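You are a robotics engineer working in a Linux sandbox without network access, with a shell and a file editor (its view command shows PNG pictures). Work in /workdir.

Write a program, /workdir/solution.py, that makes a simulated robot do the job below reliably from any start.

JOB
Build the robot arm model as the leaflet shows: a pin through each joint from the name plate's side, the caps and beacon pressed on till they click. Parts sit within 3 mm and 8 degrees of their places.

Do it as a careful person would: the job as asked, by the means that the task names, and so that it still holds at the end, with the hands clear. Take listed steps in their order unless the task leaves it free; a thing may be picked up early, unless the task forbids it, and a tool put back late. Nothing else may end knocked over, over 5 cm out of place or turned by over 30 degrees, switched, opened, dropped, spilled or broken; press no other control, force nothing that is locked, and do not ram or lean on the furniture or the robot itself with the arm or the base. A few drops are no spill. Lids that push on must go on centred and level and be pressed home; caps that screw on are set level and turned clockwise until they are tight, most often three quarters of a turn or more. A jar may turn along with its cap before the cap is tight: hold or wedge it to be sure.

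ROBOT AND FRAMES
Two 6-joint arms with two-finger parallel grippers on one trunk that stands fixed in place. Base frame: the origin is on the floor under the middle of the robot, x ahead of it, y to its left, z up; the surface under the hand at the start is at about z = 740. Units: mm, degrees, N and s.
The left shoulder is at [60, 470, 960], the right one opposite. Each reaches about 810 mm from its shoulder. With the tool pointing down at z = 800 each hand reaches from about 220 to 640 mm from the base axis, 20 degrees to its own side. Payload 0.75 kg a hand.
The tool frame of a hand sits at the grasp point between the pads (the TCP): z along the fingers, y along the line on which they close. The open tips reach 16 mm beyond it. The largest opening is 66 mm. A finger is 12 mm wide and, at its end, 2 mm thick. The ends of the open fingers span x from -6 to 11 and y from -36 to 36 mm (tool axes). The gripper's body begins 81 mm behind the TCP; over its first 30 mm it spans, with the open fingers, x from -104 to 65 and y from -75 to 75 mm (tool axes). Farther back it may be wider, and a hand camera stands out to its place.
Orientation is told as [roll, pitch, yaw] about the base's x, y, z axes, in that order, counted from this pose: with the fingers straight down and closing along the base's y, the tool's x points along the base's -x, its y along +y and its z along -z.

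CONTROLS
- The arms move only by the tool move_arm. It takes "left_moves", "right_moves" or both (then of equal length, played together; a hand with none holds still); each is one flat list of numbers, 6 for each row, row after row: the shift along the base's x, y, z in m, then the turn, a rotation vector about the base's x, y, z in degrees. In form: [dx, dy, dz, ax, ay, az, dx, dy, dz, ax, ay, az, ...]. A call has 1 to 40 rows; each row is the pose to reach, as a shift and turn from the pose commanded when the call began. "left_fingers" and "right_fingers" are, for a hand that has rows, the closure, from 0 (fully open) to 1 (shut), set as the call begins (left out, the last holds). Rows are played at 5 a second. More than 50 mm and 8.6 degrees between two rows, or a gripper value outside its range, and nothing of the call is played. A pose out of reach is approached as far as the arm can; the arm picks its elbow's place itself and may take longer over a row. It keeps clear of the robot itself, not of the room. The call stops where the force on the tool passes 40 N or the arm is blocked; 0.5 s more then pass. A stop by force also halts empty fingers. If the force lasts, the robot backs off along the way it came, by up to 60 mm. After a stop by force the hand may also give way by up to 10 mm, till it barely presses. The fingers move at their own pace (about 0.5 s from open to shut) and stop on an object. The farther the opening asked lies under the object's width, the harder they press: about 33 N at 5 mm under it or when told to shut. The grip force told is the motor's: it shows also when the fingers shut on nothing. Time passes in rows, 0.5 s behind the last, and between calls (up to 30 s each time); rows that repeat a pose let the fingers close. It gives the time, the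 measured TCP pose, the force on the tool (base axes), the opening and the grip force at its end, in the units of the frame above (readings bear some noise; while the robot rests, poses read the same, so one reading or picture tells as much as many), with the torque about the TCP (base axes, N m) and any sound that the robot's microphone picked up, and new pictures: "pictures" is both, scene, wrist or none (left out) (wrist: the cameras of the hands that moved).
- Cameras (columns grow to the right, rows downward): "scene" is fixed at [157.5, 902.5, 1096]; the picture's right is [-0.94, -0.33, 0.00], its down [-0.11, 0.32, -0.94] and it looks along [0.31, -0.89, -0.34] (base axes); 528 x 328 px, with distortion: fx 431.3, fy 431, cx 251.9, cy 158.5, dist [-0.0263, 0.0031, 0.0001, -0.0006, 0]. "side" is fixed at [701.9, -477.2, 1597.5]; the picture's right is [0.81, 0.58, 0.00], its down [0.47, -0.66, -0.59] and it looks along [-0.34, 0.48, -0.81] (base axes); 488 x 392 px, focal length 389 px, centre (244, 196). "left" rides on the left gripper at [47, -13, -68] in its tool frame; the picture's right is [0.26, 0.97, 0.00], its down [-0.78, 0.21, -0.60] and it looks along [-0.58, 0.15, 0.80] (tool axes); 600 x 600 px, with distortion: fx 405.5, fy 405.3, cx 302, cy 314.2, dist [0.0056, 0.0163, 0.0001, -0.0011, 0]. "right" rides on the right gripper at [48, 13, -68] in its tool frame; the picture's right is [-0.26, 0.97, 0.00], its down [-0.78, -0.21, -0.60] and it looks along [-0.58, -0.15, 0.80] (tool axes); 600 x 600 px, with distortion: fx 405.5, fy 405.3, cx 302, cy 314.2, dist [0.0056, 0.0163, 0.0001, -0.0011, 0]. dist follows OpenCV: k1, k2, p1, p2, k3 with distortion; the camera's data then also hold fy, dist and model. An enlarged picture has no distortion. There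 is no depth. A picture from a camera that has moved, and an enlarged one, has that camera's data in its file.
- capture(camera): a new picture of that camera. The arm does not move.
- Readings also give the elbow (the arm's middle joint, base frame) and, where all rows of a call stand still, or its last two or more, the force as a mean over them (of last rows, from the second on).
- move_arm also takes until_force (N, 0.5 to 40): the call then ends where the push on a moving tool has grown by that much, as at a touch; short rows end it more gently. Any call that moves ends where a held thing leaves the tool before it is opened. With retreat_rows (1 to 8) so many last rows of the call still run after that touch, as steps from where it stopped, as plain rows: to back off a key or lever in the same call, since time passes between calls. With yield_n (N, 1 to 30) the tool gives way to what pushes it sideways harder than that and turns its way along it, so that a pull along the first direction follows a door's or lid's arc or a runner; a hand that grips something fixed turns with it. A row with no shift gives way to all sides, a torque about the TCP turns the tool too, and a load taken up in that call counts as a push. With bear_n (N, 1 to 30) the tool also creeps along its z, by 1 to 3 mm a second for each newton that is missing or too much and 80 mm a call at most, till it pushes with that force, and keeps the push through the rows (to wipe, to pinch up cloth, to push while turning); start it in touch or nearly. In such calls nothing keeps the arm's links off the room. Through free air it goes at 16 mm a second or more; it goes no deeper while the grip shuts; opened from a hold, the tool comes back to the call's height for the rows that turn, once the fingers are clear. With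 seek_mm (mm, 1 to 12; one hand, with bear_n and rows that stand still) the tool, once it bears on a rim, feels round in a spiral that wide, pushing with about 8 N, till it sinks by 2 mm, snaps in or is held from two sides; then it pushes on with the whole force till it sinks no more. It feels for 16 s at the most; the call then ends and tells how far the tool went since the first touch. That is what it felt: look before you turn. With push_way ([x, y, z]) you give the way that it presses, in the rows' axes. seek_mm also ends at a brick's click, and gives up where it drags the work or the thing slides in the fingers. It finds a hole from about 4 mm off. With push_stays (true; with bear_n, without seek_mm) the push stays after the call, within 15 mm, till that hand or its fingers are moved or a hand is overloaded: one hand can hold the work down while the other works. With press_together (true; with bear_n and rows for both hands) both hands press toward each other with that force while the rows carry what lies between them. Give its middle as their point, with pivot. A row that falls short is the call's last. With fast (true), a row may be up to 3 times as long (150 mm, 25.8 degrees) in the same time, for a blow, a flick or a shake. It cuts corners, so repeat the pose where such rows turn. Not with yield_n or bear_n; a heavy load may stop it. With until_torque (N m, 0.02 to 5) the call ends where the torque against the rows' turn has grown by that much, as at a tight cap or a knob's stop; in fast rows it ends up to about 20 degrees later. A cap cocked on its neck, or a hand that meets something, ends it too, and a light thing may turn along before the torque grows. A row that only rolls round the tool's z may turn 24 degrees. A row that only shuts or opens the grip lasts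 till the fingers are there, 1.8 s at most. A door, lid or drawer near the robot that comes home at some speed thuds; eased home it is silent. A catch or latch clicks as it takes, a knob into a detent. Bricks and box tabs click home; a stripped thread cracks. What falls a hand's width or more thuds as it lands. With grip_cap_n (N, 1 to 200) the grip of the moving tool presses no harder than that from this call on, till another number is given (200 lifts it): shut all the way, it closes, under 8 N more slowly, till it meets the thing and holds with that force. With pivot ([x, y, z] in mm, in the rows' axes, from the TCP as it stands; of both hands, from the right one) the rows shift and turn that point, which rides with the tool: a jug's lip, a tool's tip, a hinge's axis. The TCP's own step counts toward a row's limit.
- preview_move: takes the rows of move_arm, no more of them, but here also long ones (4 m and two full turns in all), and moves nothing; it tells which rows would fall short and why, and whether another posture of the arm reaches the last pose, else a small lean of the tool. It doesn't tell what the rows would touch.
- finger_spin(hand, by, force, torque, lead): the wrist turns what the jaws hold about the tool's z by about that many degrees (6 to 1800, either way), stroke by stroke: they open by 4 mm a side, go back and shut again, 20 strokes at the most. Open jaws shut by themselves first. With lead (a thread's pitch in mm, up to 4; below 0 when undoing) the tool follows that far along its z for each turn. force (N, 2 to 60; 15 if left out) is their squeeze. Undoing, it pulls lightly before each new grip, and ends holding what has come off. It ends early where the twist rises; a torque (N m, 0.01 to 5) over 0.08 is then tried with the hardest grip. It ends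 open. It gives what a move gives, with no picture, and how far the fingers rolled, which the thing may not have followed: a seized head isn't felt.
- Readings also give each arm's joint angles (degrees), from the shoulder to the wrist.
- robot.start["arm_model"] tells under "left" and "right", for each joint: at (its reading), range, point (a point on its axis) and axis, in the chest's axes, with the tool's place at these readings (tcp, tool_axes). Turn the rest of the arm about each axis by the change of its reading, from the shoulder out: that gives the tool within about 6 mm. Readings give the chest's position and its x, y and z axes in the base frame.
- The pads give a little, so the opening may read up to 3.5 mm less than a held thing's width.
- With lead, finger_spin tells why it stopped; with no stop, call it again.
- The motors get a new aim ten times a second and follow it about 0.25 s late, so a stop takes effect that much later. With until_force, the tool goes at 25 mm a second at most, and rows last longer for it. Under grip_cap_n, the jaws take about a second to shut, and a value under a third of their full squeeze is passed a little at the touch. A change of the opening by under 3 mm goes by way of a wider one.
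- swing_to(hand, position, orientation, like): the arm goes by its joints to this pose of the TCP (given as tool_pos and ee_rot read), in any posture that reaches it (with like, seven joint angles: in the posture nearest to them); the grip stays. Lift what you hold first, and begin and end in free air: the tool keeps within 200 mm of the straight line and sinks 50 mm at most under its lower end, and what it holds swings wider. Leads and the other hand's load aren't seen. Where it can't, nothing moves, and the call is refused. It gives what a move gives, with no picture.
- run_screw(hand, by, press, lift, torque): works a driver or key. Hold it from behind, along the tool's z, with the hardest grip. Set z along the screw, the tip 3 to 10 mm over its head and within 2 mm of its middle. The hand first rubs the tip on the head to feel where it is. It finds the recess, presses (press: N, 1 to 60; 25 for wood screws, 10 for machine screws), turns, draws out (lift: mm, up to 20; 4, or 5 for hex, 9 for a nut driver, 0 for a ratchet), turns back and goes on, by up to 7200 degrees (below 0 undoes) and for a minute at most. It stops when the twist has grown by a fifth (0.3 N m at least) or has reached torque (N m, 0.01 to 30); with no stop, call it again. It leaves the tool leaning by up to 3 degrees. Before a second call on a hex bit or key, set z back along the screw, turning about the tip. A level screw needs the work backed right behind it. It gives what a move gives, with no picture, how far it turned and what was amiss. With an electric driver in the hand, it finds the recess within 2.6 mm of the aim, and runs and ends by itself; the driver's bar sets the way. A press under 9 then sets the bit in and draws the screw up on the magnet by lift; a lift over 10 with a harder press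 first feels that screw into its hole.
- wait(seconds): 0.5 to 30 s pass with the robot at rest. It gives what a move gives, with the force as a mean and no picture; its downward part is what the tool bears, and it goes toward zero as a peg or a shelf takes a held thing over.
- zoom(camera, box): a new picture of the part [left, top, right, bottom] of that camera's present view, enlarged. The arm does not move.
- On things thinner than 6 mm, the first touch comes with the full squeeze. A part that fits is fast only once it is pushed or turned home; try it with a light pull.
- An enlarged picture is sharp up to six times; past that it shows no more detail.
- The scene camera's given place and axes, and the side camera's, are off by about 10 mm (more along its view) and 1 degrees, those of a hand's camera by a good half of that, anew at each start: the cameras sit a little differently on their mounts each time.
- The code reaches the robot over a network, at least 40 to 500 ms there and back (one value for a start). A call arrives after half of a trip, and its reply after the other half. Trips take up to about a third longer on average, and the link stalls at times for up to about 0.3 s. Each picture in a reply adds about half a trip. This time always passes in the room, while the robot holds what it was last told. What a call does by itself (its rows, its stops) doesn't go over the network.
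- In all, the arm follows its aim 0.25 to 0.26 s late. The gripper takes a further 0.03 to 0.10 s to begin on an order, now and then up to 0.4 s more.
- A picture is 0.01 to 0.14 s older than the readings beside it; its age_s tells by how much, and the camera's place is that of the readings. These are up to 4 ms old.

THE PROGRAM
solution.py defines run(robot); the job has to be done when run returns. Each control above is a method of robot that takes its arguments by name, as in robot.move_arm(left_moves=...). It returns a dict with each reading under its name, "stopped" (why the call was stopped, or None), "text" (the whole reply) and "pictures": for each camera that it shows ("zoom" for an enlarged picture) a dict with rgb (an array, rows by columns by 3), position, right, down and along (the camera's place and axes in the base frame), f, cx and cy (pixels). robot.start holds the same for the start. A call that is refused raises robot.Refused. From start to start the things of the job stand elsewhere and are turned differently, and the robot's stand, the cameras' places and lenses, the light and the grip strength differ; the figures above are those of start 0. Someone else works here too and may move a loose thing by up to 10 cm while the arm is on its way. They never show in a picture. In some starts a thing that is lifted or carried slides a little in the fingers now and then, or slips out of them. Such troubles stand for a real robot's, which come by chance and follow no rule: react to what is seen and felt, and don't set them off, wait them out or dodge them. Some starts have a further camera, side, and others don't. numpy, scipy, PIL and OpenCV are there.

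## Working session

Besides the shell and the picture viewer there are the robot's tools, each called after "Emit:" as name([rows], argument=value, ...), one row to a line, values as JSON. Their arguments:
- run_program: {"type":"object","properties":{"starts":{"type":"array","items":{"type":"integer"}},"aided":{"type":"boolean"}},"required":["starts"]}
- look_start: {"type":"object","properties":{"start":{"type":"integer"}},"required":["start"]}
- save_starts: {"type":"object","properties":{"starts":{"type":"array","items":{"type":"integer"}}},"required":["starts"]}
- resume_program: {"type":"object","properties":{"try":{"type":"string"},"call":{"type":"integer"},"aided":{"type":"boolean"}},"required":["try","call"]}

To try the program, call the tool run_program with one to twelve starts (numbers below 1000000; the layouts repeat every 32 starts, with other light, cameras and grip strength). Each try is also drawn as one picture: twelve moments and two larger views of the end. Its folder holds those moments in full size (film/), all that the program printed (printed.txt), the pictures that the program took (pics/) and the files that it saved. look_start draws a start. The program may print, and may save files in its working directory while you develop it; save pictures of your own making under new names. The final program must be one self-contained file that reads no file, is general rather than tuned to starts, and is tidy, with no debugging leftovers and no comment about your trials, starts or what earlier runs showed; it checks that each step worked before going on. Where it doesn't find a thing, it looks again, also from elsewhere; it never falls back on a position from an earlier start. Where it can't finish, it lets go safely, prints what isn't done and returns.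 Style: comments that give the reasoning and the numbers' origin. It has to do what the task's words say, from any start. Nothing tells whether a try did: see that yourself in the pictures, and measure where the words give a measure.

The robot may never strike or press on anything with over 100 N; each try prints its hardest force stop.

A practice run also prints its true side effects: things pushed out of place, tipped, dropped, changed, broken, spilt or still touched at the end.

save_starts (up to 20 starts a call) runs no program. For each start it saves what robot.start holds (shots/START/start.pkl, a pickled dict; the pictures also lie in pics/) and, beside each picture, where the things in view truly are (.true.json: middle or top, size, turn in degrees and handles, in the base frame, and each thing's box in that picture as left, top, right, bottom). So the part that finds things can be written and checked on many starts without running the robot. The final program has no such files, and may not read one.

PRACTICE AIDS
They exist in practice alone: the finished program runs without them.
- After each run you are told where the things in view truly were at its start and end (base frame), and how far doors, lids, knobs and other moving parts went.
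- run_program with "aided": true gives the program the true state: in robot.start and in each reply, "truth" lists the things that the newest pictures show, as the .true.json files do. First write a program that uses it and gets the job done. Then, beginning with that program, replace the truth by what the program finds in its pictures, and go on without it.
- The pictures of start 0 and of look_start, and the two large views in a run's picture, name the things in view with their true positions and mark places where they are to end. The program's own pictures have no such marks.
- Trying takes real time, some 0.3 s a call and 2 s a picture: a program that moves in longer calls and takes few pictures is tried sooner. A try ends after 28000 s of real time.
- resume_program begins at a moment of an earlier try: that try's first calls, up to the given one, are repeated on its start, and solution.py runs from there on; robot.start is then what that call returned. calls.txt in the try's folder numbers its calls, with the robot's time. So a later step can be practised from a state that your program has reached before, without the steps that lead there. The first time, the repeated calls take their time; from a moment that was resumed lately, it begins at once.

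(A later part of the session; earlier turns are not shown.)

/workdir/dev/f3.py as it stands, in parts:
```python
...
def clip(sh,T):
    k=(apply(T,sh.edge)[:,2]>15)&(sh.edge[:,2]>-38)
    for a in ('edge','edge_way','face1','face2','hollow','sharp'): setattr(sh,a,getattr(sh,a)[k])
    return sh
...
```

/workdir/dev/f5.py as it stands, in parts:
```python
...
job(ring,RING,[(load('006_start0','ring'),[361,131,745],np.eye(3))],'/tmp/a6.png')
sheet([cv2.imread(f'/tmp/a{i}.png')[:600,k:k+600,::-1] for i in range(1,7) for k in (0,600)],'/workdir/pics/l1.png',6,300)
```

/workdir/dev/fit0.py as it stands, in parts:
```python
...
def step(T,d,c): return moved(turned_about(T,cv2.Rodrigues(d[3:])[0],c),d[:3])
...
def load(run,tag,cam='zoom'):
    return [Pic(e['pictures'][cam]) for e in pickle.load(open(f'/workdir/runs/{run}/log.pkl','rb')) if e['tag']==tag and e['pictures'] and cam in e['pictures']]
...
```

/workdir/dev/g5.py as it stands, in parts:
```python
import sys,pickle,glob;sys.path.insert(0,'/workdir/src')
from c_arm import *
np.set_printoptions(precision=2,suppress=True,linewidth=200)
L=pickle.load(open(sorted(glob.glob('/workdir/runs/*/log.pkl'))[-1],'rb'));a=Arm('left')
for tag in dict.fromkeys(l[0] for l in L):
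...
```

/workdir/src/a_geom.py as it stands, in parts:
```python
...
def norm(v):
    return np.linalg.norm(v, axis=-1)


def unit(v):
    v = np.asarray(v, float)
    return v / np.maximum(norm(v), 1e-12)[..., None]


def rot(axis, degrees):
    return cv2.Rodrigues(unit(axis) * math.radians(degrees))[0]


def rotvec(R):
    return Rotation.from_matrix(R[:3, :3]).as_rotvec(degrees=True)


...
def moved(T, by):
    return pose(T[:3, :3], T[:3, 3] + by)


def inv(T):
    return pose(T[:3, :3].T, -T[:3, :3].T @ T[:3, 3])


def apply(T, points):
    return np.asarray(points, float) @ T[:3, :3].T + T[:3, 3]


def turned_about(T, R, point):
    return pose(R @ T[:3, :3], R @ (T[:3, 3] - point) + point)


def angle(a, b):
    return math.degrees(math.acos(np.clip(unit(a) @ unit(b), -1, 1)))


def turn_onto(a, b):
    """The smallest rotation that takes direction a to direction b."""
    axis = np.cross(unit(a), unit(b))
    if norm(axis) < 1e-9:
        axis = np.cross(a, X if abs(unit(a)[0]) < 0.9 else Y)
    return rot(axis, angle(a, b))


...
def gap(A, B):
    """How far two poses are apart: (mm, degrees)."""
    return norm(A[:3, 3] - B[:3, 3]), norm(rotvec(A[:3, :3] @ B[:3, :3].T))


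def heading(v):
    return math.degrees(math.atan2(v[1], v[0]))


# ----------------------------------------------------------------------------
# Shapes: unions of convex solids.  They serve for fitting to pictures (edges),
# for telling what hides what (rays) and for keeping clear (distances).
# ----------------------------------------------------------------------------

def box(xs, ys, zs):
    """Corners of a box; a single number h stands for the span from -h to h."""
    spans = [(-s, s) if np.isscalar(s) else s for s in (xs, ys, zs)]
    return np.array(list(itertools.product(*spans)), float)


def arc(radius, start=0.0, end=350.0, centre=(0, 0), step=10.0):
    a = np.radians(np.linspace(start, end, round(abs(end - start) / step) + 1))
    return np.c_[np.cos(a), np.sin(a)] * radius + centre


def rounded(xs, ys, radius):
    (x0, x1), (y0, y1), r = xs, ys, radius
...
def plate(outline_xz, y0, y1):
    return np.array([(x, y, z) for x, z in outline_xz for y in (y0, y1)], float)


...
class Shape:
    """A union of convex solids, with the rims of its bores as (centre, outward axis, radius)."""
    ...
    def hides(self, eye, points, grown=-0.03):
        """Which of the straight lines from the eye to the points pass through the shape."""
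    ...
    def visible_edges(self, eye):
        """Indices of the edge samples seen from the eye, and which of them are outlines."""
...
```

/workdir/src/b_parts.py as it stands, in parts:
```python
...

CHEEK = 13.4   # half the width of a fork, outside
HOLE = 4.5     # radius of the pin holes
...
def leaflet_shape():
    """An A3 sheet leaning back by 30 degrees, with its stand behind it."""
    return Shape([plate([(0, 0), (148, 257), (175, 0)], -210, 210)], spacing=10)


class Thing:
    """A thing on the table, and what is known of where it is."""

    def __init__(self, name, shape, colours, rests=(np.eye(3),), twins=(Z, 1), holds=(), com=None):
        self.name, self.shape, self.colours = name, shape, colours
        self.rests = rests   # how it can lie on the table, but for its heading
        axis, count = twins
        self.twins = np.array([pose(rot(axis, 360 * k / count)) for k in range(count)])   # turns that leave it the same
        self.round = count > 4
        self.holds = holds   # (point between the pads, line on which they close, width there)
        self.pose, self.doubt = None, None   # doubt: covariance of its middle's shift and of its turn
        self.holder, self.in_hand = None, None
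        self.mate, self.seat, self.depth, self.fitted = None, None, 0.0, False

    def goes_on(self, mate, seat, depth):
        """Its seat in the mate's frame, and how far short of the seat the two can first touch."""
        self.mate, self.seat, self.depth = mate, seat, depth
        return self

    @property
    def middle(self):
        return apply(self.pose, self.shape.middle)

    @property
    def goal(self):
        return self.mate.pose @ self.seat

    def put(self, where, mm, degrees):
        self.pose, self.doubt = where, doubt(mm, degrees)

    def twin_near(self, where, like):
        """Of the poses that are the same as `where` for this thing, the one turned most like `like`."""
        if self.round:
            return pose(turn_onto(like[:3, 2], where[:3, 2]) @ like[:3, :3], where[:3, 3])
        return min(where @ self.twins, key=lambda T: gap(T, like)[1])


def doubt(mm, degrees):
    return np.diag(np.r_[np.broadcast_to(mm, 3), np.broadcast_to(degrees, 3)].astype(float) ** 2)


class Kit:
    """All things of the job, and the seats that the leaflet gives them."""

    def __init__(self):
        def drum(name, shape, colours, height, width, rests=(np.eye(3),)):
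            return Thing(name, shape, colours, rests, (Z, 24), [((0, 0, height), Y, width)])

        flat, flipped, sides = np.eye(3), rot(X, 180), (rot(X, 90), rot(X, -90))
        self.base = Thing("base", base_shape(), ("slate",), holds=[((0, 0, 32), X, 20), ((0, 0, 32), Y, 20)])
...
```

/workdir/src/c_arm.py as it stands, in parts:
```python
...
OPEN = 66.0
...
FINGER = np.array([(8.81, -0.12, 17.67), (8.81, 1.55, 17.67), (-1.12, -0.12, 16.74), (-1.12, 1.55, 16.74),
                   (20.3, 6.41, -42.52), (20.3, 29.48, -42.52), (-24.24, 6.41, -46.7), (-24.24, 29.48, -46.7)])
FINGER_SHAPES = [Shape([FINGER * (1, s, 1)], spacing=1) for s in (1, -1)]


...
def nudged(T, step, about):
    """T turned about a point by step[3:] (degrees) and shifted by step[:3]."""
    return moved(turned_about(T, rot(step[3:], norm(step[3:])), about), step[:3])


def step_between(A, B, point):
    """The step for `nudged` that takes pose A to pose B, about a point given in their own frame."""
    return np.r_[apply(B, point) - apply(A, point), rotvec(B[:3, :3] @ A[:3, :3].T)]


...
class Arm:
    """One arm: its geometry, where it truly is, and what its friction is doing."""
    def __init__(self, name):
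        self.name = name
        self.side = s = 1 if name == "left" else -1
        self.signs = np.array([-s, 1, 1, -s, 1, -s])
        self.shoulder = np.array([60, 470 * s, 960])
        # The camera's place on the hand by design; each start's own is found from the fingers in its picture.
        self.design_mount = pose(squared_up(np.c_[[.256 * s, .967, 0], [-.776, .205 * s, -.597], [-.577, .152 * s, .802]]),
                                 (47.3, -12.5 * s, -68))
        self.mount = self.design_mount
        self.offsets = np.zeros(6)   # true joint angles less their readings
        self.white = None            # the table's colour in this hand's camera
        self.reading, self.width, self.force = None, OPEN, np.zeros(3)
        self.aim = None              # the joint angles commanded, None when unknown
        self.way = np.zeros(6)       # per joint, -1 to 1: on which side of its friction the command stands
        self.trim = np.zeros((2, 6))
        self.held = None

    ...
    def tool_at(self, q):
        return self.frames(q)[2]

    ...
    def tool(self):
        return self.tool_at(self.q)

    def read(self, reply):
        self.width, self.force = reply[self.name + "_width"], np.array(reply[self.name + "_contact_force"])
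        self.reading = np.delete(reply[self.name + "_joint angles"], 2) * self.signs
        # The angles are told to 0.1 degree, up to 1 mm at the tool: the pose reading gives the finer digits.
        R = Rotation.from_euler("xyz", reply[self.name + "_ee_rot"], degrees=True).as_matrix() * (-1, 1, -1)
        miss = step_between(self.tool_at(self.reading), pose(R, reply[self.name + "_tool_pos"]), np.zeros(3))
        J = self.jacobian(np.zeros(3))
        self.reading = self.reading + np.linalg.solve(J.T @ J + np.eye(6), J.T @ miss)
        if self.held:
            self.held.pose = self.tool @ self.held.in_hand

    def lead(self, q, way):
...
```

Emit:
run_program(starts=[3,5,12,17,27,28], aided=true)

```text
start 3: the program ran to its end; ended at 52 s after 38 calls; force stops 0; side effects: none; picture: runs/019_start3/film.png
truly, at the start (base frame, mm): model base middle [483.0, -8.0, 760.0], turned -179.0 degrees; pale green base ring middle [342.0, 154.0, 745.0], turned -86.0 degrees; green shoulder middle [550.0, -187.0, 769.0], turned -3.0 degrees; model motor middle [451.0, 100.0, 754.0], turned -126.0 degrees; cream upper arm middle [617.0, 70.0, 747.0], turned -101.0 degrees; green forearm middle [739.0, 285.0, 761.0], turned 156.0 degrees; steel counterweight middle [633.0, -100.0, 747.0], turned 2.0 degrees; cream gripper head middle [342.0, 266.0, 753.0], turned 172.0 degrees; orange finger middle [502.0, 161.0, 774.0], turned -88.0 degrees; orange finger middle [555.0, 162.0, 774.0], turned -88.0 degrees; black joint pin middle [322.0, -211.0, 757.0], turned -62.0 degrees; black joint pin middle [345.0, -253.0, 757.0], turned -62.0 degrees; black joint pin middle [367.0, -296.0, 757.0], turned -62.0 degrees; yellow cube middle [526.0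, -388.0, 751.0], turned 99.0 degrees; green name plate middle [414.0, -332.0, 761.0], turned 28.0 degrees; blue pin cap middle [372.0, -184.0, 757.0], turned -62.0 degrees
truly, at the end (base frame, mm): model base middle [483.0, -8.0, 760.0], turned -179.0 degrees; pale green base ring middle [342.0, 154.0, 745.0], turned -86.0 degrees; green shoulder middle [550.0, -187.0, 769.0], turned -3.0 degrees; model motor middle [451.0, 100.0, 754.0], turned -126.0 degrees; cream upper arm middle [617.0, 70.0, 747.0], turned -101.0 degrees; green forearm middle [739.0, 285.0, 761.0], turned 156.0 degrees; steel counterweight middle [633.0, -100.0, 747.0], turned 2.0 degrees; cream gripper head middle [342.0, 266.0, 753.0], turned 172.0 degrees; orange finger middle [502.0, 161.0, 774.0], turned -88.0 degrees; orange finger middle [555.0, 162.0, 774.0], turned -88.0 degrees; black joint pin middle [322.0, -211.0, 757.0], turned -62.0 degrees; black joint pin middle [345.0, -253.0, 757.0], turned -62.0 degrees; black joint pin middle [367.0, -296.0, 757.0], turned -62.0 degrees; yellow cube middle [526.0, -388.0, 751.0], turned 99.0 degrees; green name plate middle [414.0, -332.0, 761.0], turned 28.0 degrees; blue pin cap middle [372.0, -184.0, 757.0], turned -62.0 degrees

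start 5: the program ran to its end; ended at 64 s after 38 calls; force stops 0; side effects: none; picture: runs/019_start5/film.png
truly, at the start (base frame, mm): model base middle [473.0, -26.0, 760.0], turned -93.0 degrees; pale green base ring middle [630.0, 279.0, 745.0], turned 20.0 degrees; green shoulder middle [351.0, 57.0, 769.0], turned 46.0 degrees; model motor middle [317.0, -337.0, 754.0], turned 0.0 degrees; cream upper arm middle [604.0, 21.0, 747.0], turned 164.0 degrees; green forearm middle [382.0, 292.0, 761.0], turned -77.0 degrees; steel counterweight middle [559.0, -133.0, 747.0], turned -76.0 degrees; cream gripper head middle [613.0, 296.0, 753.0], turned 121.0 degrees; orange finger middle [482.0, 155.0, 774.0], turned -93.0 degrees; orange finger middle [535.0, 153.0, 774.0], turned -93.0 degrees; black joint pin middle [523.0, -210.0, 757.0], turned -102.0 degrees; black joint pin middle [513.0, -257.0, 757.0], turned -102.0 degrees; black joint pin middle [504.0, -304.0, 757.0], turned -102.0 degrees; yellow cube middle [658.0, -178.0, 751.0], turned 114.0 degrees; green name plate middle [517.0, -362.0, 761.0], turned -12.0 degrees; blue pin cap middle [579.0, -221.0, 757.0], turned -102.0 degrees
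truly, at the end (base frame, mm): model base middle [473.0, -26.0, 760.0], turned -93.0 degrees; pale green base ring middle [630.0, 279.0, 745.0], turned 20.0 degrees; green shoulder middle [351.0, 57.0, 769.0], turned 46.0 degrees; model motor middle [317.0, -337.0, 754.0], turned 0.0 degrees; cream upper arm middle [604.0, 21.0, 747.0], turned 164.0 degrees; green forearm middle [382.0, 292.0, 761.0], turned -77.0 degrees; steel counterweight middle [559.0, -133.0, 747.0], turned -76.0 degrees; cream gripper head middle [613.0, 296.0, 753.0], turned 121.0 degrees; orange finger middle [482.0, 155.0, 774.0], turned -93.0 degrees; orange finger middle [535.0, 153.0, 774.0], turned -93.0 degrees; black joint pin middle [523.0, -210.0, 757.0], turned -102.0 degrees; black joint pin middle [513.0, -257.0, 757.0], turned -102.0 degrees; black joint pin middle [504.0, -304.0, 757.0], turned -102.0 degrees; yellow cube middle [658.0, -178.0, 751.0], turned 114.0 degrees; green name plate middle [517.0, -362.0, 761.0], turned -12.0 degrees; blue pin cap middle [579.0, -221.0, 757.0], turned -102.0 degrees

start 12: the program ran to its end; ended at 56 s after 38 calls; force stops 0; side effects: none; picture: runs/019_start12/film.png
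truly, at the start (base frame, mm): model base middle [492.0, -112.0, 760.0], turned -144.0 degrees; pale green base ring middle [536.0, 378.0, 745.0], turned 100.0 degrees; green shoulder middle [357.0, 180.0, 769.0], turned -51.0 degrees; model motor middle [335.0, -339.0, 754.0], turned 99.0 degrees; cream upper arm middle [327.0, 51.0, 747.0], turned -86.0 degrees; green forearm middle [428.0, 292.0, 753.0], turned 87.0 degrees; steel counterweight middle [703.0, -460.0, 747.0], turned -172.0 degrees; cream gripper head middle [665.0, 241.0, 753.0], turned -51.0 degrees; orange finger middle [499.0, 40.0, 774.0], turned -92.0 degrees; orange finger middle [552.0, 38.0, 774.0], turned -92.0 degrees; black joint pin middle [448.0, -292.0, 757.0], turned -90.0 degrees; black joint pin middle [448.0, -340.0, 757.0], turned -90.0 degrees; black joint pin middle [447.0, -388.0, 757.0], turned -90.0 degrees; yellow cube middle [587.0, -308.0, 751.0], turned 19.0 degrees; green name plate middle [471.0, -442.0, 761.0], turned 0.0 degrees; blue pin cap middle [504.0, -292.0, 757.0], turned -90.0 degrees
truly, at the end (base frame, mm): model base middle [492.0, -112.0, 760.0], turned -144.0 degrees; pale green base ring middle [536.0, 378.0, 745.0], turned 100.0 degrees; green shoulder middle [357.0, 180.0, 769.0], turned -51.0 degrees; model motor middle [335.0, -339.0, 754.0], turned 99.0 degrees; cream upper arm middle [327.0, 51.0, 747.0], turned -86.0 degrees; green forearm middle [428.0, 292.0, 753.0], turned 87.0 degrees; steel counterweight middle [703.0, -460.0, 747.0], turned -172.0 degrees; cream gripper head middle [665.0, 241.0, 753.0], turned -51.0 degrees; orange finger middle [499.0, 40.0, 774.0], turned -92.0 degrees; orange finger middle [552.0, 38.0, 774.0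], turned -92.0 degrees; black joint pin middle [448.0, -292.0, 757.0], turned -90.0 degrees; black joint pin middle [448.0, -340.0, 757.0], turned -90.0 degrees; black joint pin middle [447.0, -388.0, 757.0], turned -90.0 degrees; yellow cube middle [587.0, -308.0, 751.0], turned 19.0 degrees; green name plate middle [471.0, -442.0, 761.0], turned 0.0 degrees; blue pin cap middle [504.0, -292.0, 757.0], turned -90.0 degrees

start 17: the program ran to its end; ended at 68 s after 38 calls; force stops 0; side effects: none; picture: runs/019_start17/film.png
truly, at the start (base frame, mm): model base middle [579.0, -10.0, 760.0], turned -142.0 degrees; pale green base ring middle [668.0, 290.0, 745.0], turned -127.0 degrees; green shoulder middle [385.0, -84.0, 769.0], turned -113.0 degrees; model motor middle [646.0, -292.0, 754.0], turned -45.0 degrees; cream upper arm middle [310.0, 264.0, 747.0], turned 52.0 degrees; green forearm middle [647.0, 244.0, 756.0], turned 45.0 degrees; steel counterweight middle [599.0, -222.0, 747.0], turned -125.0 degrees; cream gripper head middle [479.0, 222.0, 759.0], turned -109.0 degrees; orange finger middle [485.0, 138.0, 774.0], turned -90.0 degrees; orange finger middle [538.0, 138.0, 774.0], turned -90.0 degrees; black joint pin middle [420.0, -229.0, 757.0], turned -85.0 degrees; black joint pin middle [425.0, -277.0, 757.0], turned -85.0 degrees; black joint pin middle [429.0, -325.0, 757.0], turned -85.0 degrees; yellow cube middle [471.0, -144.0, 751.0], turned 61.0 degrees; green name plate middle [459.0, -377.0, 761.0], turned 5.0 degrees; blue pin cap middle [477.0, -224.0, 757.0], turned -85.0 degrees
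truly, at the end (base frame, mm): model base middle [579.0, -10.0, 760.0], turned -142.0 degrees; pale green base ring middle [668.0, 290.0, 745.0], turned -127.0 degrees; green shoulder middle [385.0, -84.0, 769.0], turned -113.0 degrees; model motor middle [646.0, -292.0, 754.0], turned -45.0 degrees; cream upper arm middle [310.0, 264.0, 747.0], turned 52.0 degrees; green forearm middle [647.0, 244.0, 756.0], turned 45.0 degrees; steel counterweight middle [599.0, -222.0, 747.0], turned -125.0 degrees; cream gripper head middle [479.0, 222.0, 759.0], turned -109.0 degrees; orange finger middle [485.0, 138.0, 774.0], turned -90.0 degrees; orange finger middle [538.0, 138.0, 774.0], turned -90.0 degrees; black joint pin middle [420.0, -229.0, 757.0], turned -85.0 degrees; black joint pin middle [425.0, -277.0, 757.0], turned -85.0 degrees; black joint pin middle [429.0, -325.0, 757.0], turned -85.0 degrees; yellow cube middle [471.0, -144.0, 751.0], turned 61.0 degrees; green name plate middle [459.0, -377.0, 761.0], turned 5.0 degrees; blue pin cap middle [477.0, -224.0, 757.0], turned -85.0 degrees

start 27: the program ran to its end; ended at 58 s after 38 calls; force stops 0; side effects: none; picture: runs/019_start27/film.png
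truly, at the start (base frame, mm): model base middle [495.0, -6.0, 760.0], turned -163.0 degrees; pale green base ring middle [478.0, 461.0, 745.0], turned 94.0 degrees; green shoulder middle [756.0, 291.0, 769.0], turned 90.0 degrees; model motor middle [635.0, -225.0, 754.0], turned -96.0 degrees; cream upper arm middle [290.0, 263.0, 747.0], turned 23.0 degrees; green forearm middle [536.0, 207.0, 764.0], turned 16.0 degrees; steel counterweight middle [725.0, -415.0, 747.0], turned -157.0 degrees; cream gripper head middle [544.0, 383.0, 760.0], turned -141.0 degrees; orange finger middle [485.0, 138.0, 774.0], turned -90.0 degrees; orange finger middle [538.0, 138.0, 774.0], turned -90.0 degrees; black joint pin middle [462.0, -206.0, 757.0], turned -74.0 degrees; black joint pin middle [475.0, -252.0, 757.0], turned -74.0 degrees; black joint pin middle [489.0, -298.0, 757.0], turned -74.0 degrees; yellow cube middle [645.0, -118.0, 751.0], turned 63.0 degrees; green name plate middle [528.0, -343.0, 761.0], turned 16.0 degrees; blue pin cap middle [516.0, -190.0, 757.0], turned -74.0 degrees
truly, at the end (base frame, mm): model base middle [495.0, -6.0, 760.0], turned -163.0 degrees; pale green base ring middle [478.0, 461.0, 745.0], turned 94.0 degrees; green shoulder middle [756.0, 291.0, 769.0], turned 90.0 degrees; model motor middle [635.0, -225.0, 754.0], turned -96.0 degrees; cream upper arm middle [290.0, 263.0, 747.0], turned 23.0 degrees; green forearm middle [536.0, 207.0, 764.0], turned 16.0 degrees; steel counterweight middle [725.0, -415.0, 747.0], turned -157.0 degrees; cream gripper head middle [544.0, 383.0, 760.0], turned -141.0 degrees; orange finger middle [485.0, 138.0, 774.0], turned -90.0 degrees; orange finger middle [538.0, 138.0,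 774.0], turned -90.0 degrees; black joint pin middle [462.0, -206.0, 757.0], turned -74.0 degrees; black joint pin middle [475.0, -252.0, 757.0], turned -74.0 degrees; black joint pin middle [489.0, -298.0, 757.0], turned -74.0 degrees; yellow cube middle [645.0, -118.0, 751.0], turned 63.0 degrees; green name plate middle [528.0, -343.0, 761.0], turned 16.0 degrees; blue pin cap middle [516.0, -190.0, 757.0], turned -74.0 degrees

start 28: the program ran to its end; ended at 60 s after 38 calls; force stops 0; side effects: none; picture: runs/019_start28/film.png
truly, at the start (base frame, mm): model base middle [501.0, -109.0, 760.0], turned -85.0 degrees; pale green base ring middle [641.0, 218.0, 745.0], turned -6.0 degrees; green shoulder middle [553.0, 109.0, 769.0], turned -86.0 degrees; model motor middle [370.0, -28.0, 754.0], turned -70.0 degrees; cream upper arm middle [299.0, 101.0, 752.0], turned -100.0 degrees; green forearm middle [405.0, 320.0, 761.0], turned -174.0 degrees; steel counterweight middle [618.0, -389.0, 747.0], turned 89.0 degrees; cream gripper head middle [716.0, 220.0, 753.0], turned 87.0 degrees; orange finger middle [373.0, 64.0, 774.0], turned -96.0 degrees; orange finger middle [425.0, 58.0, 774.0], turned -96.0 degrees; black joint pin middle [439.0, -273.0, 757.0], turned -87.0 degrees; black joint pin middle [442.0, -321.0, 757.0], turned -87.0 degrees; black joint pin middle [444.0, -368.0, 757.0], turned -87.0 degrees; yellow cube middle [648.0, -262.0, 751.0], turned 101.0 degrees; green name plate middle [472.0, -421.0, 761.0], turned 3.0 degrees; blue pin cap middle [496.0, -270.0, 757.0], turned -87.0 degrees
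truly, at the end (base frame, mm): model base middle [501.0, -109.0, 760.0], turned -85.0 degrees; pale green base ring middle [641.0, 218.0, 745.0], turned -6.0 degrees; green shoulder middle [553.0, 109.0, 769.0], turned -86.0 degrees; model motor middle [370.0, -28.0, 754.0], turned -70.0 degrees; cream upper arm middle [299.0, 101.0, 752.0], turned -100.0 degrees; green forearm middle [405.0, 320.0, 761.0], turned -174.0 degrees; steel counterweight middle [618.0, -389.0, 747.0], turned 89.0 degrees; cream gripper head middle [716.0, 220.0, 753.0], turned 87.0 degrees; orange finger middle [373.0, 64.0, 774.0], turned -96.0 degrees; orange finger middle [425.0, 58.0, 774.0], turned -96.0 degrees; black joint pin middle [439.0, -273.0, 757.0], turned -87.0 degrees; black joint pin middle [442.0, -321.0, 757.0], turned -87.0 degrees; black joint pin middle [444.0, -368.0, 757.0], turned -87.0 degrees; yellow cube middle [648.0, -262.0, 751.0], turned 101.0 degrees; green name plate middle [472.0, -421.0, 761.0], turned 3.0 degrees; blue pin cap middle [496.0, -270.0, 757.0], turned -87.0 degrees
```

```bash
cd /workdir && python - <<'E'
import re
s=open('src/a_geom.py').read()
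s=s.replace('''def heading(v):
    return math.degrees(math.atan2(v[1], v[0]))
''','''def heading(v):
    return math.degrees(math.atan2(v[1], v[0]))


def stepped(T, step):
    """T after a step in its own axes: a shift step[:3] and a turn step[3:]."""
    return T @ pose(rot(step[3:], norm(step[3:])), step[:3])


def own_step(A, B):
    """The step in A's own axes that takes it to B."""
    D = inv(A) @ B
    return np.r_[D[:3, 3], rotvec(D)]


def lever(T):
    """The matrix that restates a small step in T's own axes in the frame that T is given in."""
    R, L = T[:3, :3], np.zeros((6, 6))
    L[:3, :3], L[3:, 3:], L[:3, 3:] = R, R, np.radians(np.cross(T[:3, 3], R.T).T)
    return L
''')
open('src/a_geom.py','w').write(s)
s=open('src/b_parts.py').read()
a=s.index('class Thing:');b=s.index('class Kit:')
s=s[:a]+'''class Thing:
    """A thing on the table, and where it is taken to be."""

    def __init__(self, name, shape, colours, rests=(np.eye(3),), twins=(Z, 1), holds=()):
        self.name, self.shape, self.colours = name, shape, colours
        self.rests = rests   # how it can lie on the table, but for its heading
        axis, count = twins
        self.twins = np.array([pose(rot(axis, 360 * k / count)) for k in range(count)])   # turns that leave it the same
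        self.round = count > 4
        self.holds = holds   # (point between the pads, line on which they close, width there)
        self.parent, self.local = None, None   # the thing or hand that carries it (None: the table), and its pose there
        self.mate, self.seat, self.depth = None, None, 0.0

    def goes_on(self, mate, seat, depth):
        """Its seat in the mate's frame, and how far short of the seat the two can first touch."""
        self.mate, self.seat, self.depth = mate, seat, depth
        return self

    @property
    def known(self):
        return self.local is not None

    @property
    def pose(self):
        return self.parent.pose @ self.local if self.parent else self.local

    @property
    def chain(self):
        """Itself and all that carries it."""
        return [self] + (self.parent.chain if self.parent else [])

    @property
    def middle(self):
        return apply(self.pose, self.shape.middle)

    @property
    def goal(self):
        return self.mate.pose @ self.seat

    def lying(self, R, spot):
        """Its pose when it lies on the table, turned by R, with its middle over a spot."""
        x, y = np.asarray(spot)[:2] - (R @ self.shape.middle)[:2]
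        return pose(R, (x, y, TABLE - (self.shape.corners @ R[2]).min()))

    def twin_near(self, where, like):
        """Of the poses that are the same as `where` for this thing, the one turned most like `like`."""
        if self.round:
            return pose(turn_onto(like[:3, 2], where[:3, 2]) @ like[:3, :3], where[:3, 3])
        return min(where @ self.twins, key=lambda T: gap(T, like)[1])


'''+s[b:]
s=s.replace('CHEEK = 13.4 ','TABLE = 740.0\nCHEEK = 13.4 ')
s=s.replace('''    """An A3 sheet leaning back by 30 degrees, with its stand behind it."""
    return Shape([plate([(0, 0), (148, 257), (175, 0)], -210, 210)], spacing=10)''','''    """An A3 sheet leaning back by 30 degrees."""
    return Shape([plate([(0, 1), (148.5, 258), (150, 257), (1.5, 0)], -210, 210)], spacing=8)''')
open('src/b_parts.py','w').write(s)
s=open('src/c_arm.py').read()
s=s.replace('''FINGER_SHAPES = [Shape([FINGER * (1, s, 1)], spacing=1) for s in (1, -1)]
''','''

def fingers_at(width):
    return [(FINGER + (0, width / 2, 0)) * (1, s, 1) for s in (1, -1)]
''')
s=s.replace('''        self.white = None            # the table's colour in this hand's camera
''','''        self.usual = np.zeros(6)     # the part of the offsets that is the same in all postures
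        self.white = None            # gains that take the colour cast out of this hand's pictures
        self.jaws = Thing(name + " jaws", Shape(fingers_at(OPEN + 0.1), spacing=1), ("black",))
        self.chain = [self]
''')
s=s.replace('''        return self.tool_at(self.q)

''','''        return self.tool_at(self.q)

    pose = tool

''')
s=s.replace('''        if self.held:
            self.held.pose = self.tool @ self.held.in_hand
''','')
s=re.sub(r'def nudged.*?\n\n\n','',s,flags=re.S,count=1).replace('The step for `nudged` that takes pose A to pose B, about a point given in their own frame.','From pose A to pose B, in outer axes: the shift of a point that rides with them, and their turn.')
open('src/c_arm.py','w').write(s)
E
cat > src/d_see.py <<'E'
from c_arm import *


# ----------------------------------------------------------------------------
# Seeing.  Colour tells roughly where a thing is; its pose comes from fitting
# the edges of its shape to the steps in a picture.
# ----------------------------------------------------------------------------

SIZE = 600   # pixels a side, of a hand camera's picture and of an enlarged one
# Ranges of hue (degrees), saturation and value (percent), from shade to full light, after the cast is taken out.
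COLOURS = {
    "green": [((120, 175), (42, 100), (6, 100))],
    "mint": [((105, 185), (9, 45), (25, 100))],
    "yellow": [((39, 68), (52, 100), (20, 100))],
    "orange": [((10, 42), (66, 100), (16, 100))],
    "red": [((340, 360), (50, 100), (14, 100)), ((0, 10), (50, 100), (14, 100))],
    "blue": [((200, 240), (50, 100), (12, 100))],
    "cream": [((35, 80), (4, 45), (22, 100)), ((20, 80), (2, 28), (88, 100))],
    "slate": [((190, 250), (13, 50), (8, 90))],
    "grey": [((0, 360), (0, 7), (35, 100)), ((170, 290), (0, 14), (35, 100))],
    "steel": [((0, 360), (0, 16), (20, 100))],
    "paper": [((0, 360), (0, 14), (50, 100))],
    "black": [((0, 360), (0, 100), (0, 14)), ((0, 360), (0, 30), (0, 30))],
}
TABLE_COLOUR = np.array([147.0, 120.0, 99.0])   # the table's median over many pictures
RANDOM = np.random.default_rng(0)


def sample(image, uv):
    uv = uv.astype(np.float32)
    return cv2.remap(image, uv[..., 0], uv[..., 1], cv2.INTER_LINEAR, borderMode=cv2.BORDER_REPLICATE)


def drawn_from(covariance, count):
    """Random steps with this covariance; the first is no step at all."""
    values, vectors = np.linalg.eigh(covariance)
    return np.vstack([np.zeros(6), RANDOM.normal(size=(count - 1, 6)) * np.sqrt(np.abs(values)) @ vectors.T])


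class Fit:
    """A thing's pose in a camera's frame, how well its edges match there (0 to 1), and how firmly they fix it."""

    def __init__(self, where, score=0.0, firmness=None):
        self.pose, self.score, self.firmness = where, score, firmness


class Picture:
    """A picture from a hand camera.  Poses in here are in the camera's frame."""

    def __init__(self, arm, shot):
        self.arm, self.reading, self.width = arm, arm.reading, arm.width
        self.f, self.centre = shot["f"], np.array([shot["cx"], shot["cy"]]) - 0.5
        rgb = cv2.GaussianBlur(shot["rgb"].astype(np.float32), (0, 0), 0.8)
        if arm.white is None:
            hue, saturation, value = cv2.cvtColor(rgb, cv2.COLOR_RGB2HSV).transpose(2, 0, 1)
            wood = np.median(rgb[(hue > 8) & (hue < 48) & (saturation > 0.14) & (saturation < 0.6) & (value > 60)], axis=0)
            arm.white = (TABLE_COLOUR / wood / np.mean(TABLE_COLOUR / wood)).astype(np.float32)
        self.rgb = cv2.convertScaleAbs(rgb * arm.white)
        self.hsv = cv2.cvtColor(self.rgb, cv2.COLOR_RGB2HSV_FULL)
        self.clear = np.ones((SIZE, SIZE), np.uint8)   # where the view is not blocked by the hand's own fingers
        self.clear[:3], self.clear[-3:], self.clear[:, :3], self.clear[:, -3:] = 0, 0, 0, 0

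    @property
    def pose(self):
        return self.arm.tool_at(self.reading + self.arm.offsets) @ self.arm.mount

    def expects(self, thing):
        return inv(self.arm.mount) @ thing.local if thing.parent is self.arm else inv(self.pose) @ thing.pose

    def project(self, points):
        return points[..., :2] / np.maximum(points[..., 2:], 5) * self.f + self.centre

    def blank(self, mask, solids, T, margin):
        """Clears the mask where the solids show, and `margin` pixels round them."""
        for solid in solids:
            points = apply(T, solid)
            if points[:, 2].min() > 5:
                outline = cv2.convexHull(np.round(self.project(points)).astype(np.int32))
                cv2.fillConvexPoly(mask, outline, 0)
                cv2.polylines(mask, [outline], True, 0, int(2 * margin) + 1)

    def blank_fingers(self):
        self.blank(self.clear, fingers_at(self.width), inv(self.arm.mount), 2 + self.f / 300)

    def coloured(self, thing):
        mask = np.zeros((SIZE, SIZE), np.uint8)
        for ranges in sum((COLOURS[name] for name in thing.colours), []):
            low, high = np.round(np.transpose(ranges) * (255 / 360, 2.55, 2.55))
            mask |= cv2.inRange(self.hsv, tuple(low), tuple(high))
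        return mask

    def edges(self, thing, T, others=None, most=260):
        """A thing's edge samples: their points, pixels, normals there (outward on outlines) and which are outlines.

        With `others` given, those hidden by these things or by the fingers or beyond the picture are left out.
        """
        shape = thing.shape
        index, outline = shape.visible_edges(inv(T)[:3, 3])
        points = apply(T, shape.edge[index])
        shown = points[:, 2] > 12
        if others is not None and len(index):
            shown &= sample(self.clear, self.project(points)[None])[0] > 0
            nearer = points - 1.5 * unit(points)   # so that what a thing rests on does not hide it
            for other, where in others:
                shown[shown] = ~other.shape.hides(inv(where)[:3, 3], apply(inv(where), nearer[shown]), 0.2)
        keep = np.flatnonzero(shown)
        keep = keep[np.linspace(0, len(keep) - 1, min(most, len(keep))).astype(int)]
        index, outline, points = index[keep], outline[keep], points[keep]
        normal = np.cross(points, shape.edge_way[index] @ T[:3, :3].T)
        normal *= np.where((normal * ((shape.face1 + shape.face2)[index] @ T[:3, :3].T)).sum(1) < 0, -1, 1)[:, None]
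        return points, self.project(points), unit(normal[:, :2]), outline, shown.mean() if len(shown) else 0.0

    def slopes(self, T, points, normal):
        """How far (pixels) each edge sample moves along its normal for steps of the thing in its own axes."""
        push = self.f * np.c_[normal, -(normal * points[:, :2]).sum(1) / points[:, 2]] / points[:, 2:]
        return np.c_[push @ T[:3, :3], np.radians(np.cross(points - T[:3, 3], push)) @ T[:3, :3]]

    def steps_across(self, colour, uv, normal, outline, reach):
        """The four likeliest steps in the picture across each edge sample: their offsets and strengths."""
        k = np.arange(-reach - 3, reach + 4)
        line = uv[:, None] + normal[:, None] * k[:, None]
        aside = 1.5 * (normal[:, ::-1] * (1, -1))[:, None]
        left, middle, right = (sample(self.rgb, line + s * aside).astype(np.float32) for s in (-1, 0, 1))
        profile = (left + middle + right) / 3
        rise = norm(profile[:, 3:-1] - profile[:, 1:-3])
        before, here, after = rise[:, :-2], rise[:, 1:-1], rise[:, 2:]
        peak = (here >= before) & (here > after) & (here > 0.8 * norm(right - left)[:, 3:-3]) & (sample(self.clear, line)[:, 3:-3] > 0)
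        grain = 3 + 0.03 * profile[:, 3:-3].max(2)
        own = sample(colour, line) > 0
        inside, outside = own[:, :-6] | own[:, 1:-5], own[:, 6:]
        strength = peak * here ** 2 / (here ** 2 + grain ** 2) * np.where(inside, 1, 0.3) * np.where(outside == outline[:, None], 0.6, 1)
        offset = k[3:-3] + np.clip(0.5 * (before - after) / np.minimum(before - 2 * here + after, -1e-3), -0.5, 0.5)
        best = np.argsort(-strength * (1 - 0.3 * np.abs(offset) / reach), axis=1)[:, :4]
        return np.take_along_axis(offset, best, 1), np.take_along_axis(strength, best, 1)

    def fit(self, thing, T, expected, doubt, reach, others):
        """Draws a pose onto the edges found within `reach` pixels, weighed against the expected pose and its doubt."""
        colour, trust = self.coloured(thing), np.linalg.inv(doubt)
        scale = self.f / max(apply(T, thing.shape.middle)[2], 40)
        fine = math.hypot(0.7, 0.2 * scale)   # a right edge lies within a pixel and the 0.2 mm that a shape may be off
        for stage, span in enumerate(np.geomspace(max(reach, 3 * fine), 3 * fine, 3)):
            points, uv, normal, outline, share = self.edges(thing, T, others)
            if len(points) < 12:
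                return Fit(T)
            offset, strength = self.steps_across(colour, uv, normal, outline, int(span) + 1)
            J, away = self.slopes(T, points, normal), own_step(expected, T)
            # Samples of one edge err together, so that a whole shape counts like some forty free ones.
            worth = np.where(outline, 1.0, 0.5)
            worth *= 40 * share / worth.sum()
            # Parallel edges make false fits, so the first stage sets out from several poses at once.
            steps = drawn_from(np.linalg.inv(trust + J.T @ J / len(J) * (4 / span) ** 2), 1 if stage else 16)
            for blur in np.geomspace(max(span / 3.5, fine), max(span / 10, fine), 6):
                match = strength * np.exp(-0.5 * ((offset - (steps @ J.T)[..., None]) / blur) ** 2)
                weight = match / (match.sum(2, keepdims=True) + 0.2) * worth[:, None] / blur ** 2
                firmness = (J.T * weight.sum(2)[:, None]) @ J
                steps = np.linalg.solve(firmness + trust, ((weight * offset).sum(2) @ J - trust @ away)[..., None])[..., 0]
            scores = match.max(2) @ worth / worth.sum() - 0.003 * (((away + steps) @ trust) * (away + steps)).sum(1)
            best = scores.argmax()
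            T = stepped(T, steps[best])
        return Fit(T, scores[best], firmness[best])

    def search(self, thing, poses, reach):
        """Slides each pose over a small copy of the picture by up to `reach` pixels; returns them, best match first."""
        middle = apply(poses[0], thing.shape.middle)
        centre, scale = self.project(middle), min(1.5, 32 * middle[2] / (self.f * thing.shape.radius))
        r = int(reach * scale) + 1
        half = r + 48
        grid = centre + np.stack(np.meshgrid(*[np.arange(-half, half + 1) / scale] * 2), -1)
        image = np.sqrt(sample(cv2.GaussianBlur(self.rgb, (0, 0), 0.45 / scale), grid).astype(np.float32) + 4) * 16
        dx, dy = cv2.Sobel(image, -1, 1, 0), cv2.Sobel(image, -1, 0, 1)
        edge = cv2.Canny(dx.astype(np.int16), dy.astype(np.int16), 18, 30, L2gradient=True) > 0
        facing = 0.5 * np.arctan2(2 * (dx * dy).sum(2), (dx * dx - dy * dy).sum(2))
        colour, clear = cv2.GaussianBlur(self.coloured(thing), (0, 0), 0.7 / scale), sample(self.clear, grid) > 0
        maps = []
        for a in np.arange(16) * math.pi / 8:
            far = cv2.distanceTransform((~(edge & clear & (np.abs(np.cos(facing - a)) > 0.92))).astype(np.uint8), cv2.DIST_L2, 3)
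            inside = sample(colour, grid - np.array([math.cos(a), math.sin(a)]) * 2 / scale)
            maps.append(np.where(clear, np.clip(1.15 - far / 2.6, 0, 1) * np.minimum(60 + 1.5 * inside, 255), 90).astype(np.uint8))
        windows = np.lib.stride_tricks.sliding_window_view(np.array(maps), (2 * r + 1, 2 * r + 1), axis=(1, 2))
        found = []
        for T in poses:
            T = turned_about(T, turn_onto(apply(T, thing.shape.middle), middle), np.zeros(3))
            _, uv, normal, outline, _ = self.edges(thing, T, most=130)
            u, v = np.clip(np.round((uv - centre) * scale) + 48, 0, 96).astype(int).T
            bins = np.round(np.arctan2(normal[:, 1], normal[:, 0]) * 8 / math.pi).astype(int) % 16
            hits = windows[bins, v, u]
            total = hits.sum(0, dtype=np.int32) + hits[outline].sum(0, dtype=np.int32)
            at = centre + (np.array(np.unravel_index(total.argmax(), total.shape))[::-1] - r) / scale
            way = np.r_[(at - self.centre) / self.f, 1]
            found.append((total.max() / (1 + len(u) + outline.sum()), moved(T, way * middle[2] - middle)))
        return [T for _, T in sorted(found, key=lambda f: -f[0])]


class Belief:
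    """One Kalman filter for the poses of all things, the arms' joint offsets and the cameras' places on the hands.

    Every thing fitted in a picture thus also calibrates the arm that took it, and what a hand holds, what it
    aims at and the hand itself end up right relative to each other, which is all that a fit needs.
    """

    SURE = 0.5   # edges that match at least this well are the thing's own

    def __init__(self, kit, arms):
        self.things = kit.things
        members = kit.things + [m for arm in arms for m in (arm, (arm, "usual"), (arm, "mount"), arm.jaws)]
        self.slot = {member: slice(6 * k, 6 * k + 6) for k, member in enumerate(members)}
        self.P = np.zeros((6 * len(members),) * 2)
        self.posture = {arm: np.full(6, 1e4) for arm in arms}
        for arm in arms:
            self.put(arm.jaws, arm, arm.tool, 0.1, 0.05)
            self.doubt_calibration(arm)

    def reset(self, member, covariance):
        s = self.slot[member]
        self.P[s], self.P[:, s] = 0, 0
        self.P[s, s] = covariance

    def doubt_calibration(self, arm):
        self.reset((arm, "usual"), np.diag([1.5, 1.5, 1.5, 5, 2, 2]) ** 2)
        self.reset((arm, "mount"), np.diag([4, 4, 5, 0.7, 0.7, 0.7]) ** 2)

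    def put(self, thing, parent, where, mm, degrees, frame=None):
        """Sets a thing's pose anew, with a doubt as for `shake`."""
        thing.parent, thing.local = parent, inv(parent.pose) @ where if parent else where
        self.reset(thing, 0)
        self.shake(thing, mm, degrees, frame)

    def shake(self, thing, mm, degrees, frame=None):
        """Allows that a thing has moved so much, along and about a frame's axes (else the robot's, at its middle)."""
        frame = pose(p=thing.middle) if frame is None else frame
        spread = lever(inv(thing.pose) @ frame) * np.r_[np.broadcast_to(mm, 3), np.broadcast_to(degrees, 3)]
        self.P[self.slot[thing], self.slot[thing]] += spread @ spread.T

    def visit(self, arm, reading):
        """A tenth of a degree of each offset changes with posture: what is known of that part fades as the arm moves."""
        keep = math.exp(-norm(reading - self.posture[arm]) / 40)
        self.posture[arm] = reading
        now, usual = self.slot[arm], self.slot[arm, "usual"]
        arm.offsets = keep * arm.offsets + (1 - keep) * arm.usual
        self.P[now] = keep * self.P[now] + (1 - keep) * self.P[usual]
        self.P[:, now] = keep * self.P[:, now] + (1 - keep) * self.P[:, usual]
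        self.P[now, now] += (1 - keep ** 2) * 0.1 ** 2 * np.eye(6)

    def levers(self, picture, thing):
        """How the thing's pose in the picture changes with each number in the filter."""
        arm, seen = picture.arm, picture.expects(thing)
        G = np.zeros((6, len(self.P)))
        G[:, self.slot[thing]], G[:, self.slot[arm, "mount"]] = np.eye(6), -lever(inv(seen))
        if thing.parent is not arm:
            back = inv(thing.pose)
            for link in thing.chain[1:]:
                G[:, self.slot[link]] = lever(back @ link.pose) @ (link.own_steps(link.q) if isinstance(link, Arm) else np.eye(6))
            G[:, self.slot[arm]] = -lever(inv(arm.mount @ seen)) @ arm.own_steps(picture.reading + arm.offsets)
        return G

    def correct(self, change):
        for member, s in self.slot.items():
            if isinstance(member, Arm):
                member.offsets, member.usual = member.offsets + change[s], member.usual + change[self.slot[member, "usual"]]
                member.mount = stepped(member.mount, change[self.slot[member, "mount"]])
            elif isinstance(member, Thing) and member.known:
                member.local = stepped(member.local, change[s])

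    def learn(self, picture, thing, fit):
        for _ in range(2):   # large corrections are not quite linear
            G = self.levers(picture, thing)
            shared = self.P @ G.T
            self.correct(shared @ np.linalg.solve(G @ shared, own_step(picture.expects(thing), fit.pose)))
        self.P -= shared @ np.linalg.solve(np.eye(6) + fit.firmness @ G @ shared, fit.firmness) @ shared.T
        self.P = (self.P + self.P.T) / 2

    def in_the_way(self, picture, thing, where):
        """The other things that may hide part of this one, with their poses."""
        middle, near = apply(where, thing.shape.middle), []
        for other in self.things:
            if other.known and other is not thing and thing is not picture.arm.jaws:
                T = picture.expects(other)
                centre = apply(T, other.shape.middle)
                share = np.clip(centre @ middle / (middle @ middle), 0, 1)
                if norm(centre - share * middle) < other.shape.radius + thing.shape.radius:
                    near.append((other, T))
        return near

    def share_shown(self, picture, thing):
        where = picture.expects(thing)
        middle = apply(where, thing.shape.middle)
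        size = picture.f * thing.shape.radius / max(middle[2], 5)
        if middle[2] < 15 or np.abs(picture.project(middle) - SIZE / 2).max() > SIZE / 2 + size:
            return 0.0
        return picture.edges(thing, where, self.in_the_way(picture, thing, where))[4]

    def match(self, picture, thing):
        """The best fit of a thing in a picture, within what is in doubt."""
        expected, G = picture.expects(thing), self.levers(picture, thing)
        doubt, others = G @ self.P @ G.T, self.in_the_way(picture, thing, expected)
        points, _, normal, _, _ = picture.edges(thing, expected, [])
        if not len(points):
            return Fit(expected)
        J = picture.slopes(expected, points, normal)
        reach = 3 * math.sqrt(np.quantile(((J @ doubt) * J).sum(1), 0.8))
        near = 6 + 0.15 * min(picture.f * thing.shape.radius / points[:, 2].mean(), 200)
        starts = [expected]
        if reach > near:
            starts += picture.search(thing, [stepped(expected, s) for s in drawn_from(doubt, 30)], min(reach, 200))[:3]
        return max((picture.fit(thing, T, expected, doubt, min(reach, near), others) for T in starts), key=lambda f: f.score)

    def observe(self, picture, thing, least=0.2):
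        """Looks for a thing where it should be, and learns from it.  Returns the score, None if too little shows."""
        self.visit(picture.arm, picture.reading)
        if self.share_shown(picture, thing) < least:
            return None
        fit = self.match(picture, thing)
        if fit.score > self.SURE:
            self.learn(picture, thing, fit)
        return fit.score

    def spots(self, thing, pictures):
        """Places on the table that show a thing's colour where no known thing accounts for it, likeliest first."""
        cell = 4.0
        height = apply(thing.lying(thing.rests[0], (0, 0)), thing.shape.middle)[2]
        grid = np.stack(np.broadcast_arrays(np.arange(185, 900, cell)[:, None], np.arange(-590, 550, cell), height), -1)
        votes, views = np.zeros((2,) + grid.shape[:2], np.float32)
        for picture in pictures:
            free = picture.clear.copy()
            for other in self.things:
                if other.known and other is not thing and (other.mate or other.shape.high[2] > 100):
                    where = picture.expects(other)
                    picture.blank(free, other.shape.solids, where, 2 * picture.f / max(norm(where[:3, 3]), 50))
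            uv = picture.project(apply(inv(picture.pose), grid))
            shown = sample(free, uv)
            views += shown
            votes += shown * (sample(picture.coloured(thing), uv) > 127)
        radius = thing.shape.radius / cell
        share = votes / (views + 0.5)
        # A thing stands out from what is round it: a wide patch of its colour counts for little.
        share = cv2.GaussianBlur(share, (0, 0), 0.5 * radius) - 0.8 * cv2.GaussianBlur(share, (0, 0), min(1.5 * radius, 40))
        peaks = (share == cv2.dilate(share, np.ones((int(radius) | 3,) * 2))) & (share > max(0.15 * share.max(), 0.004))
        return grid[peaks][np.argsort(-share[peaks])]

    def find(self, thing, pictures, wobble=None):
        """Looks for a thing all over the table, in each way that it can lie.  Returns whether it was found."""
        mm, degrees = wobble or (4, 7)
        best = (self.SURE, None)
        for spot in self.spots(thing, pictures)[:6]:
            self.put(thing, None, thing.lying(thing.rests[0], spot), 0, 0)
            rim = spot + np.c_[arc(0.9 * thing.shape.radius), np.zeros(36)]
            picture = max(pictures, key=lambda p: sample(p.clear, p.project(apply(inv(p.pose), [rim, (rim + spot) / 2]))).mean() ** 4
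                          * self.share_shown(p, thing) / norm(p.pose[:3, 3] - spot))
            self.visit(picture.arm, picture.reading)
            camera = picture.pose
            size = picture.f * thing.shape.radius / max(apply(inv(camera), spot)[2], 50)
            for rest in thing.rests:
                same = sum(angle(rest @ T[:3, :3] @ rest.T @ Z, Z) < 1 for T in thing.twins)
                poses = [inv(camera) @ thing.lying(rot(Z, yaw) @ rest, spot) for yaw in np.arange(0, 360 / same, 10)]
                for T in picture.search(thing, poses, 0.8 * size + 4)[:3]:
                    start = thing.lying((camera @ T)[:3, :3], spot)
                    ray = apply(camera @ T, thing.shape.middle) - camera[:3, 3]
                    middle = camera[:3, 3] + ray * (apply(start, thing.shape.middle) - camera[:3, 3])[2] / ray[2]
                    self.put(thing, None, thing.lying(start[:3, :3], middle), (15, 15, mm), (degrees, degrees, 15))
                    T, doubt = picture.expects(thing), self.P[self.slot[thing], self.slot[thing]]
                    fit = picture.fit(thing, T, T, doubt, 4 + 0.15 * size, self.in_the_way(picture, thing, T))
                    score = fit.score * min(1, 0.5 + self.share_shown(picture, thing))
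                    best = max(best, (score, (picture, thing.local, fit)), key=lambda b: b[0])
            if best[0] > 0.8:
                break
        self.score = best[0]
        if not best[1]:
            thing.local = None
            return False
        picture, start, fit = best[1]
        self.visit(picture.arm, picture.reading)
        flat = not thing.mate
        self.put(thing, None, start, (50, 50, 0.1 if flat else mm), (0.05, 0.05, 20) if flat else (degrees, degrees, 20))
        self.learn(picture, thing, fit)
        return True
E
cat > dev/h.py <<'E'
import sys,pickle,glob,time,json
sys.path.insert(0,'/workdir/src')
import importlib
globals().update(vars(importlib.import_module(sorted(glob.glob('/workdir/src/*.py'))[-1].split('/')[-1][:-3])))
np.set_printoptions(precision=2,suppress=True,linewidth=200)
def sheet(ims,out='/workdir/pics/l1.png',cols=3,size=None):
    if size: ims=[cv2.resize(i,(size,size),interpolation=cv2.INTER_AREA) for i in ims]
    ims=ims+[ims[0]*0]*(-len(ims)%cols);cv2.imwrite(out,np.vstack([np.hstack(ims[i:i+cols]) for i in range(0,len(ims),cols)])[...,::-1])
def overlay(B,p,things):
    im=p.rgb.copy()
    for t in things:
        if t.known and B.share_shown(p,t)>0:
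            T=p.expects(t)
            for u,v in np.round(p.edges(t,T,B.in_the_way(p,t,T),400)[1]).astype(int): im[v,u]=(255,0,255)
    return im
def survey_data(run):
    L=pickle.load(open(run+'/log.pkl','rb'));arms={n:Arm(n) for n in('left','right')};P=[];truth={}
    for e in L:
        a=arms[e['arm']];a.reading=e['reading'];a.width=e['width'];P.append(Picture(a,{**e['shot'],'rgb':cv2.imdecode(e['shot']['rgb'],1)}))
        for t in e['truth'] or []: truth[t['name'],tuple(t['centre'])]=t
    return list(arms.values()),P,list(truth.values())
RUNS=sorted(glob.glob('/workdir/runs/01[89]_*'))
E
cat > dev/v1.py <<'E'
from h import *
pal=dict(paper=(230,230,230),steel=(170,170,170),grey=(200,200,220),black=(0,0,0),slate=(80,100,160),cream=(255,240,150),green=(0,160,60),mint=(150,255,220),yellow=(255,200,0),orange=(255,110,0),red=(255,0,0),blue=(0,60,255))
ims=[]
for r in RUNS[:6]:
    arms,P,tr=survey_data(r);print(r,[a.white for a in arms])
    for p in (P[6],P[-3]):
        im=np.full_like(p.rgb,(90,50,30))
        for c,v in pal.items(): im[p.coloured(Thing('',None,(c,)))>0]=v
        ims+=[p.rgb,im]
sheet(ims,cols=6,size=320)
E
cd dev && python v1.py
```

```text
/workdir/runs/018_start1 [array([1.  , 0.99, 1.01], dtype=float32), array([1.02, 0.99, 1.  ], dtype=float32)]
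/workdir/runs/019_start12 [array([0.97, 0.97, 1.06], dtype=float32), array([1.  , 0.97, 1.03], dtype=float32)]
/workdir/runs/019_start17 [array([1.02, 0.99, 0.99], dtype=float32), array([1.05, 0.99, 0.96], dtype=float32)]
/workdir/runs/019_start27 [array([0.99, 0.98, 1.03], dtype=float32), array([1.  , 0.98, 1.02], dtype=float32)]
/workdir/runs/019_start28 [array([1.06, 0.97, 0.96], dtype=float32), array([1.04, 0.98, 0.97], dtype=float32)]
/workdir/runs/019_start3 [array([1.  , 0.99, 1.01], dtype=float32), array([0.99, 0.98, 1.03], dtype=float32)]
```

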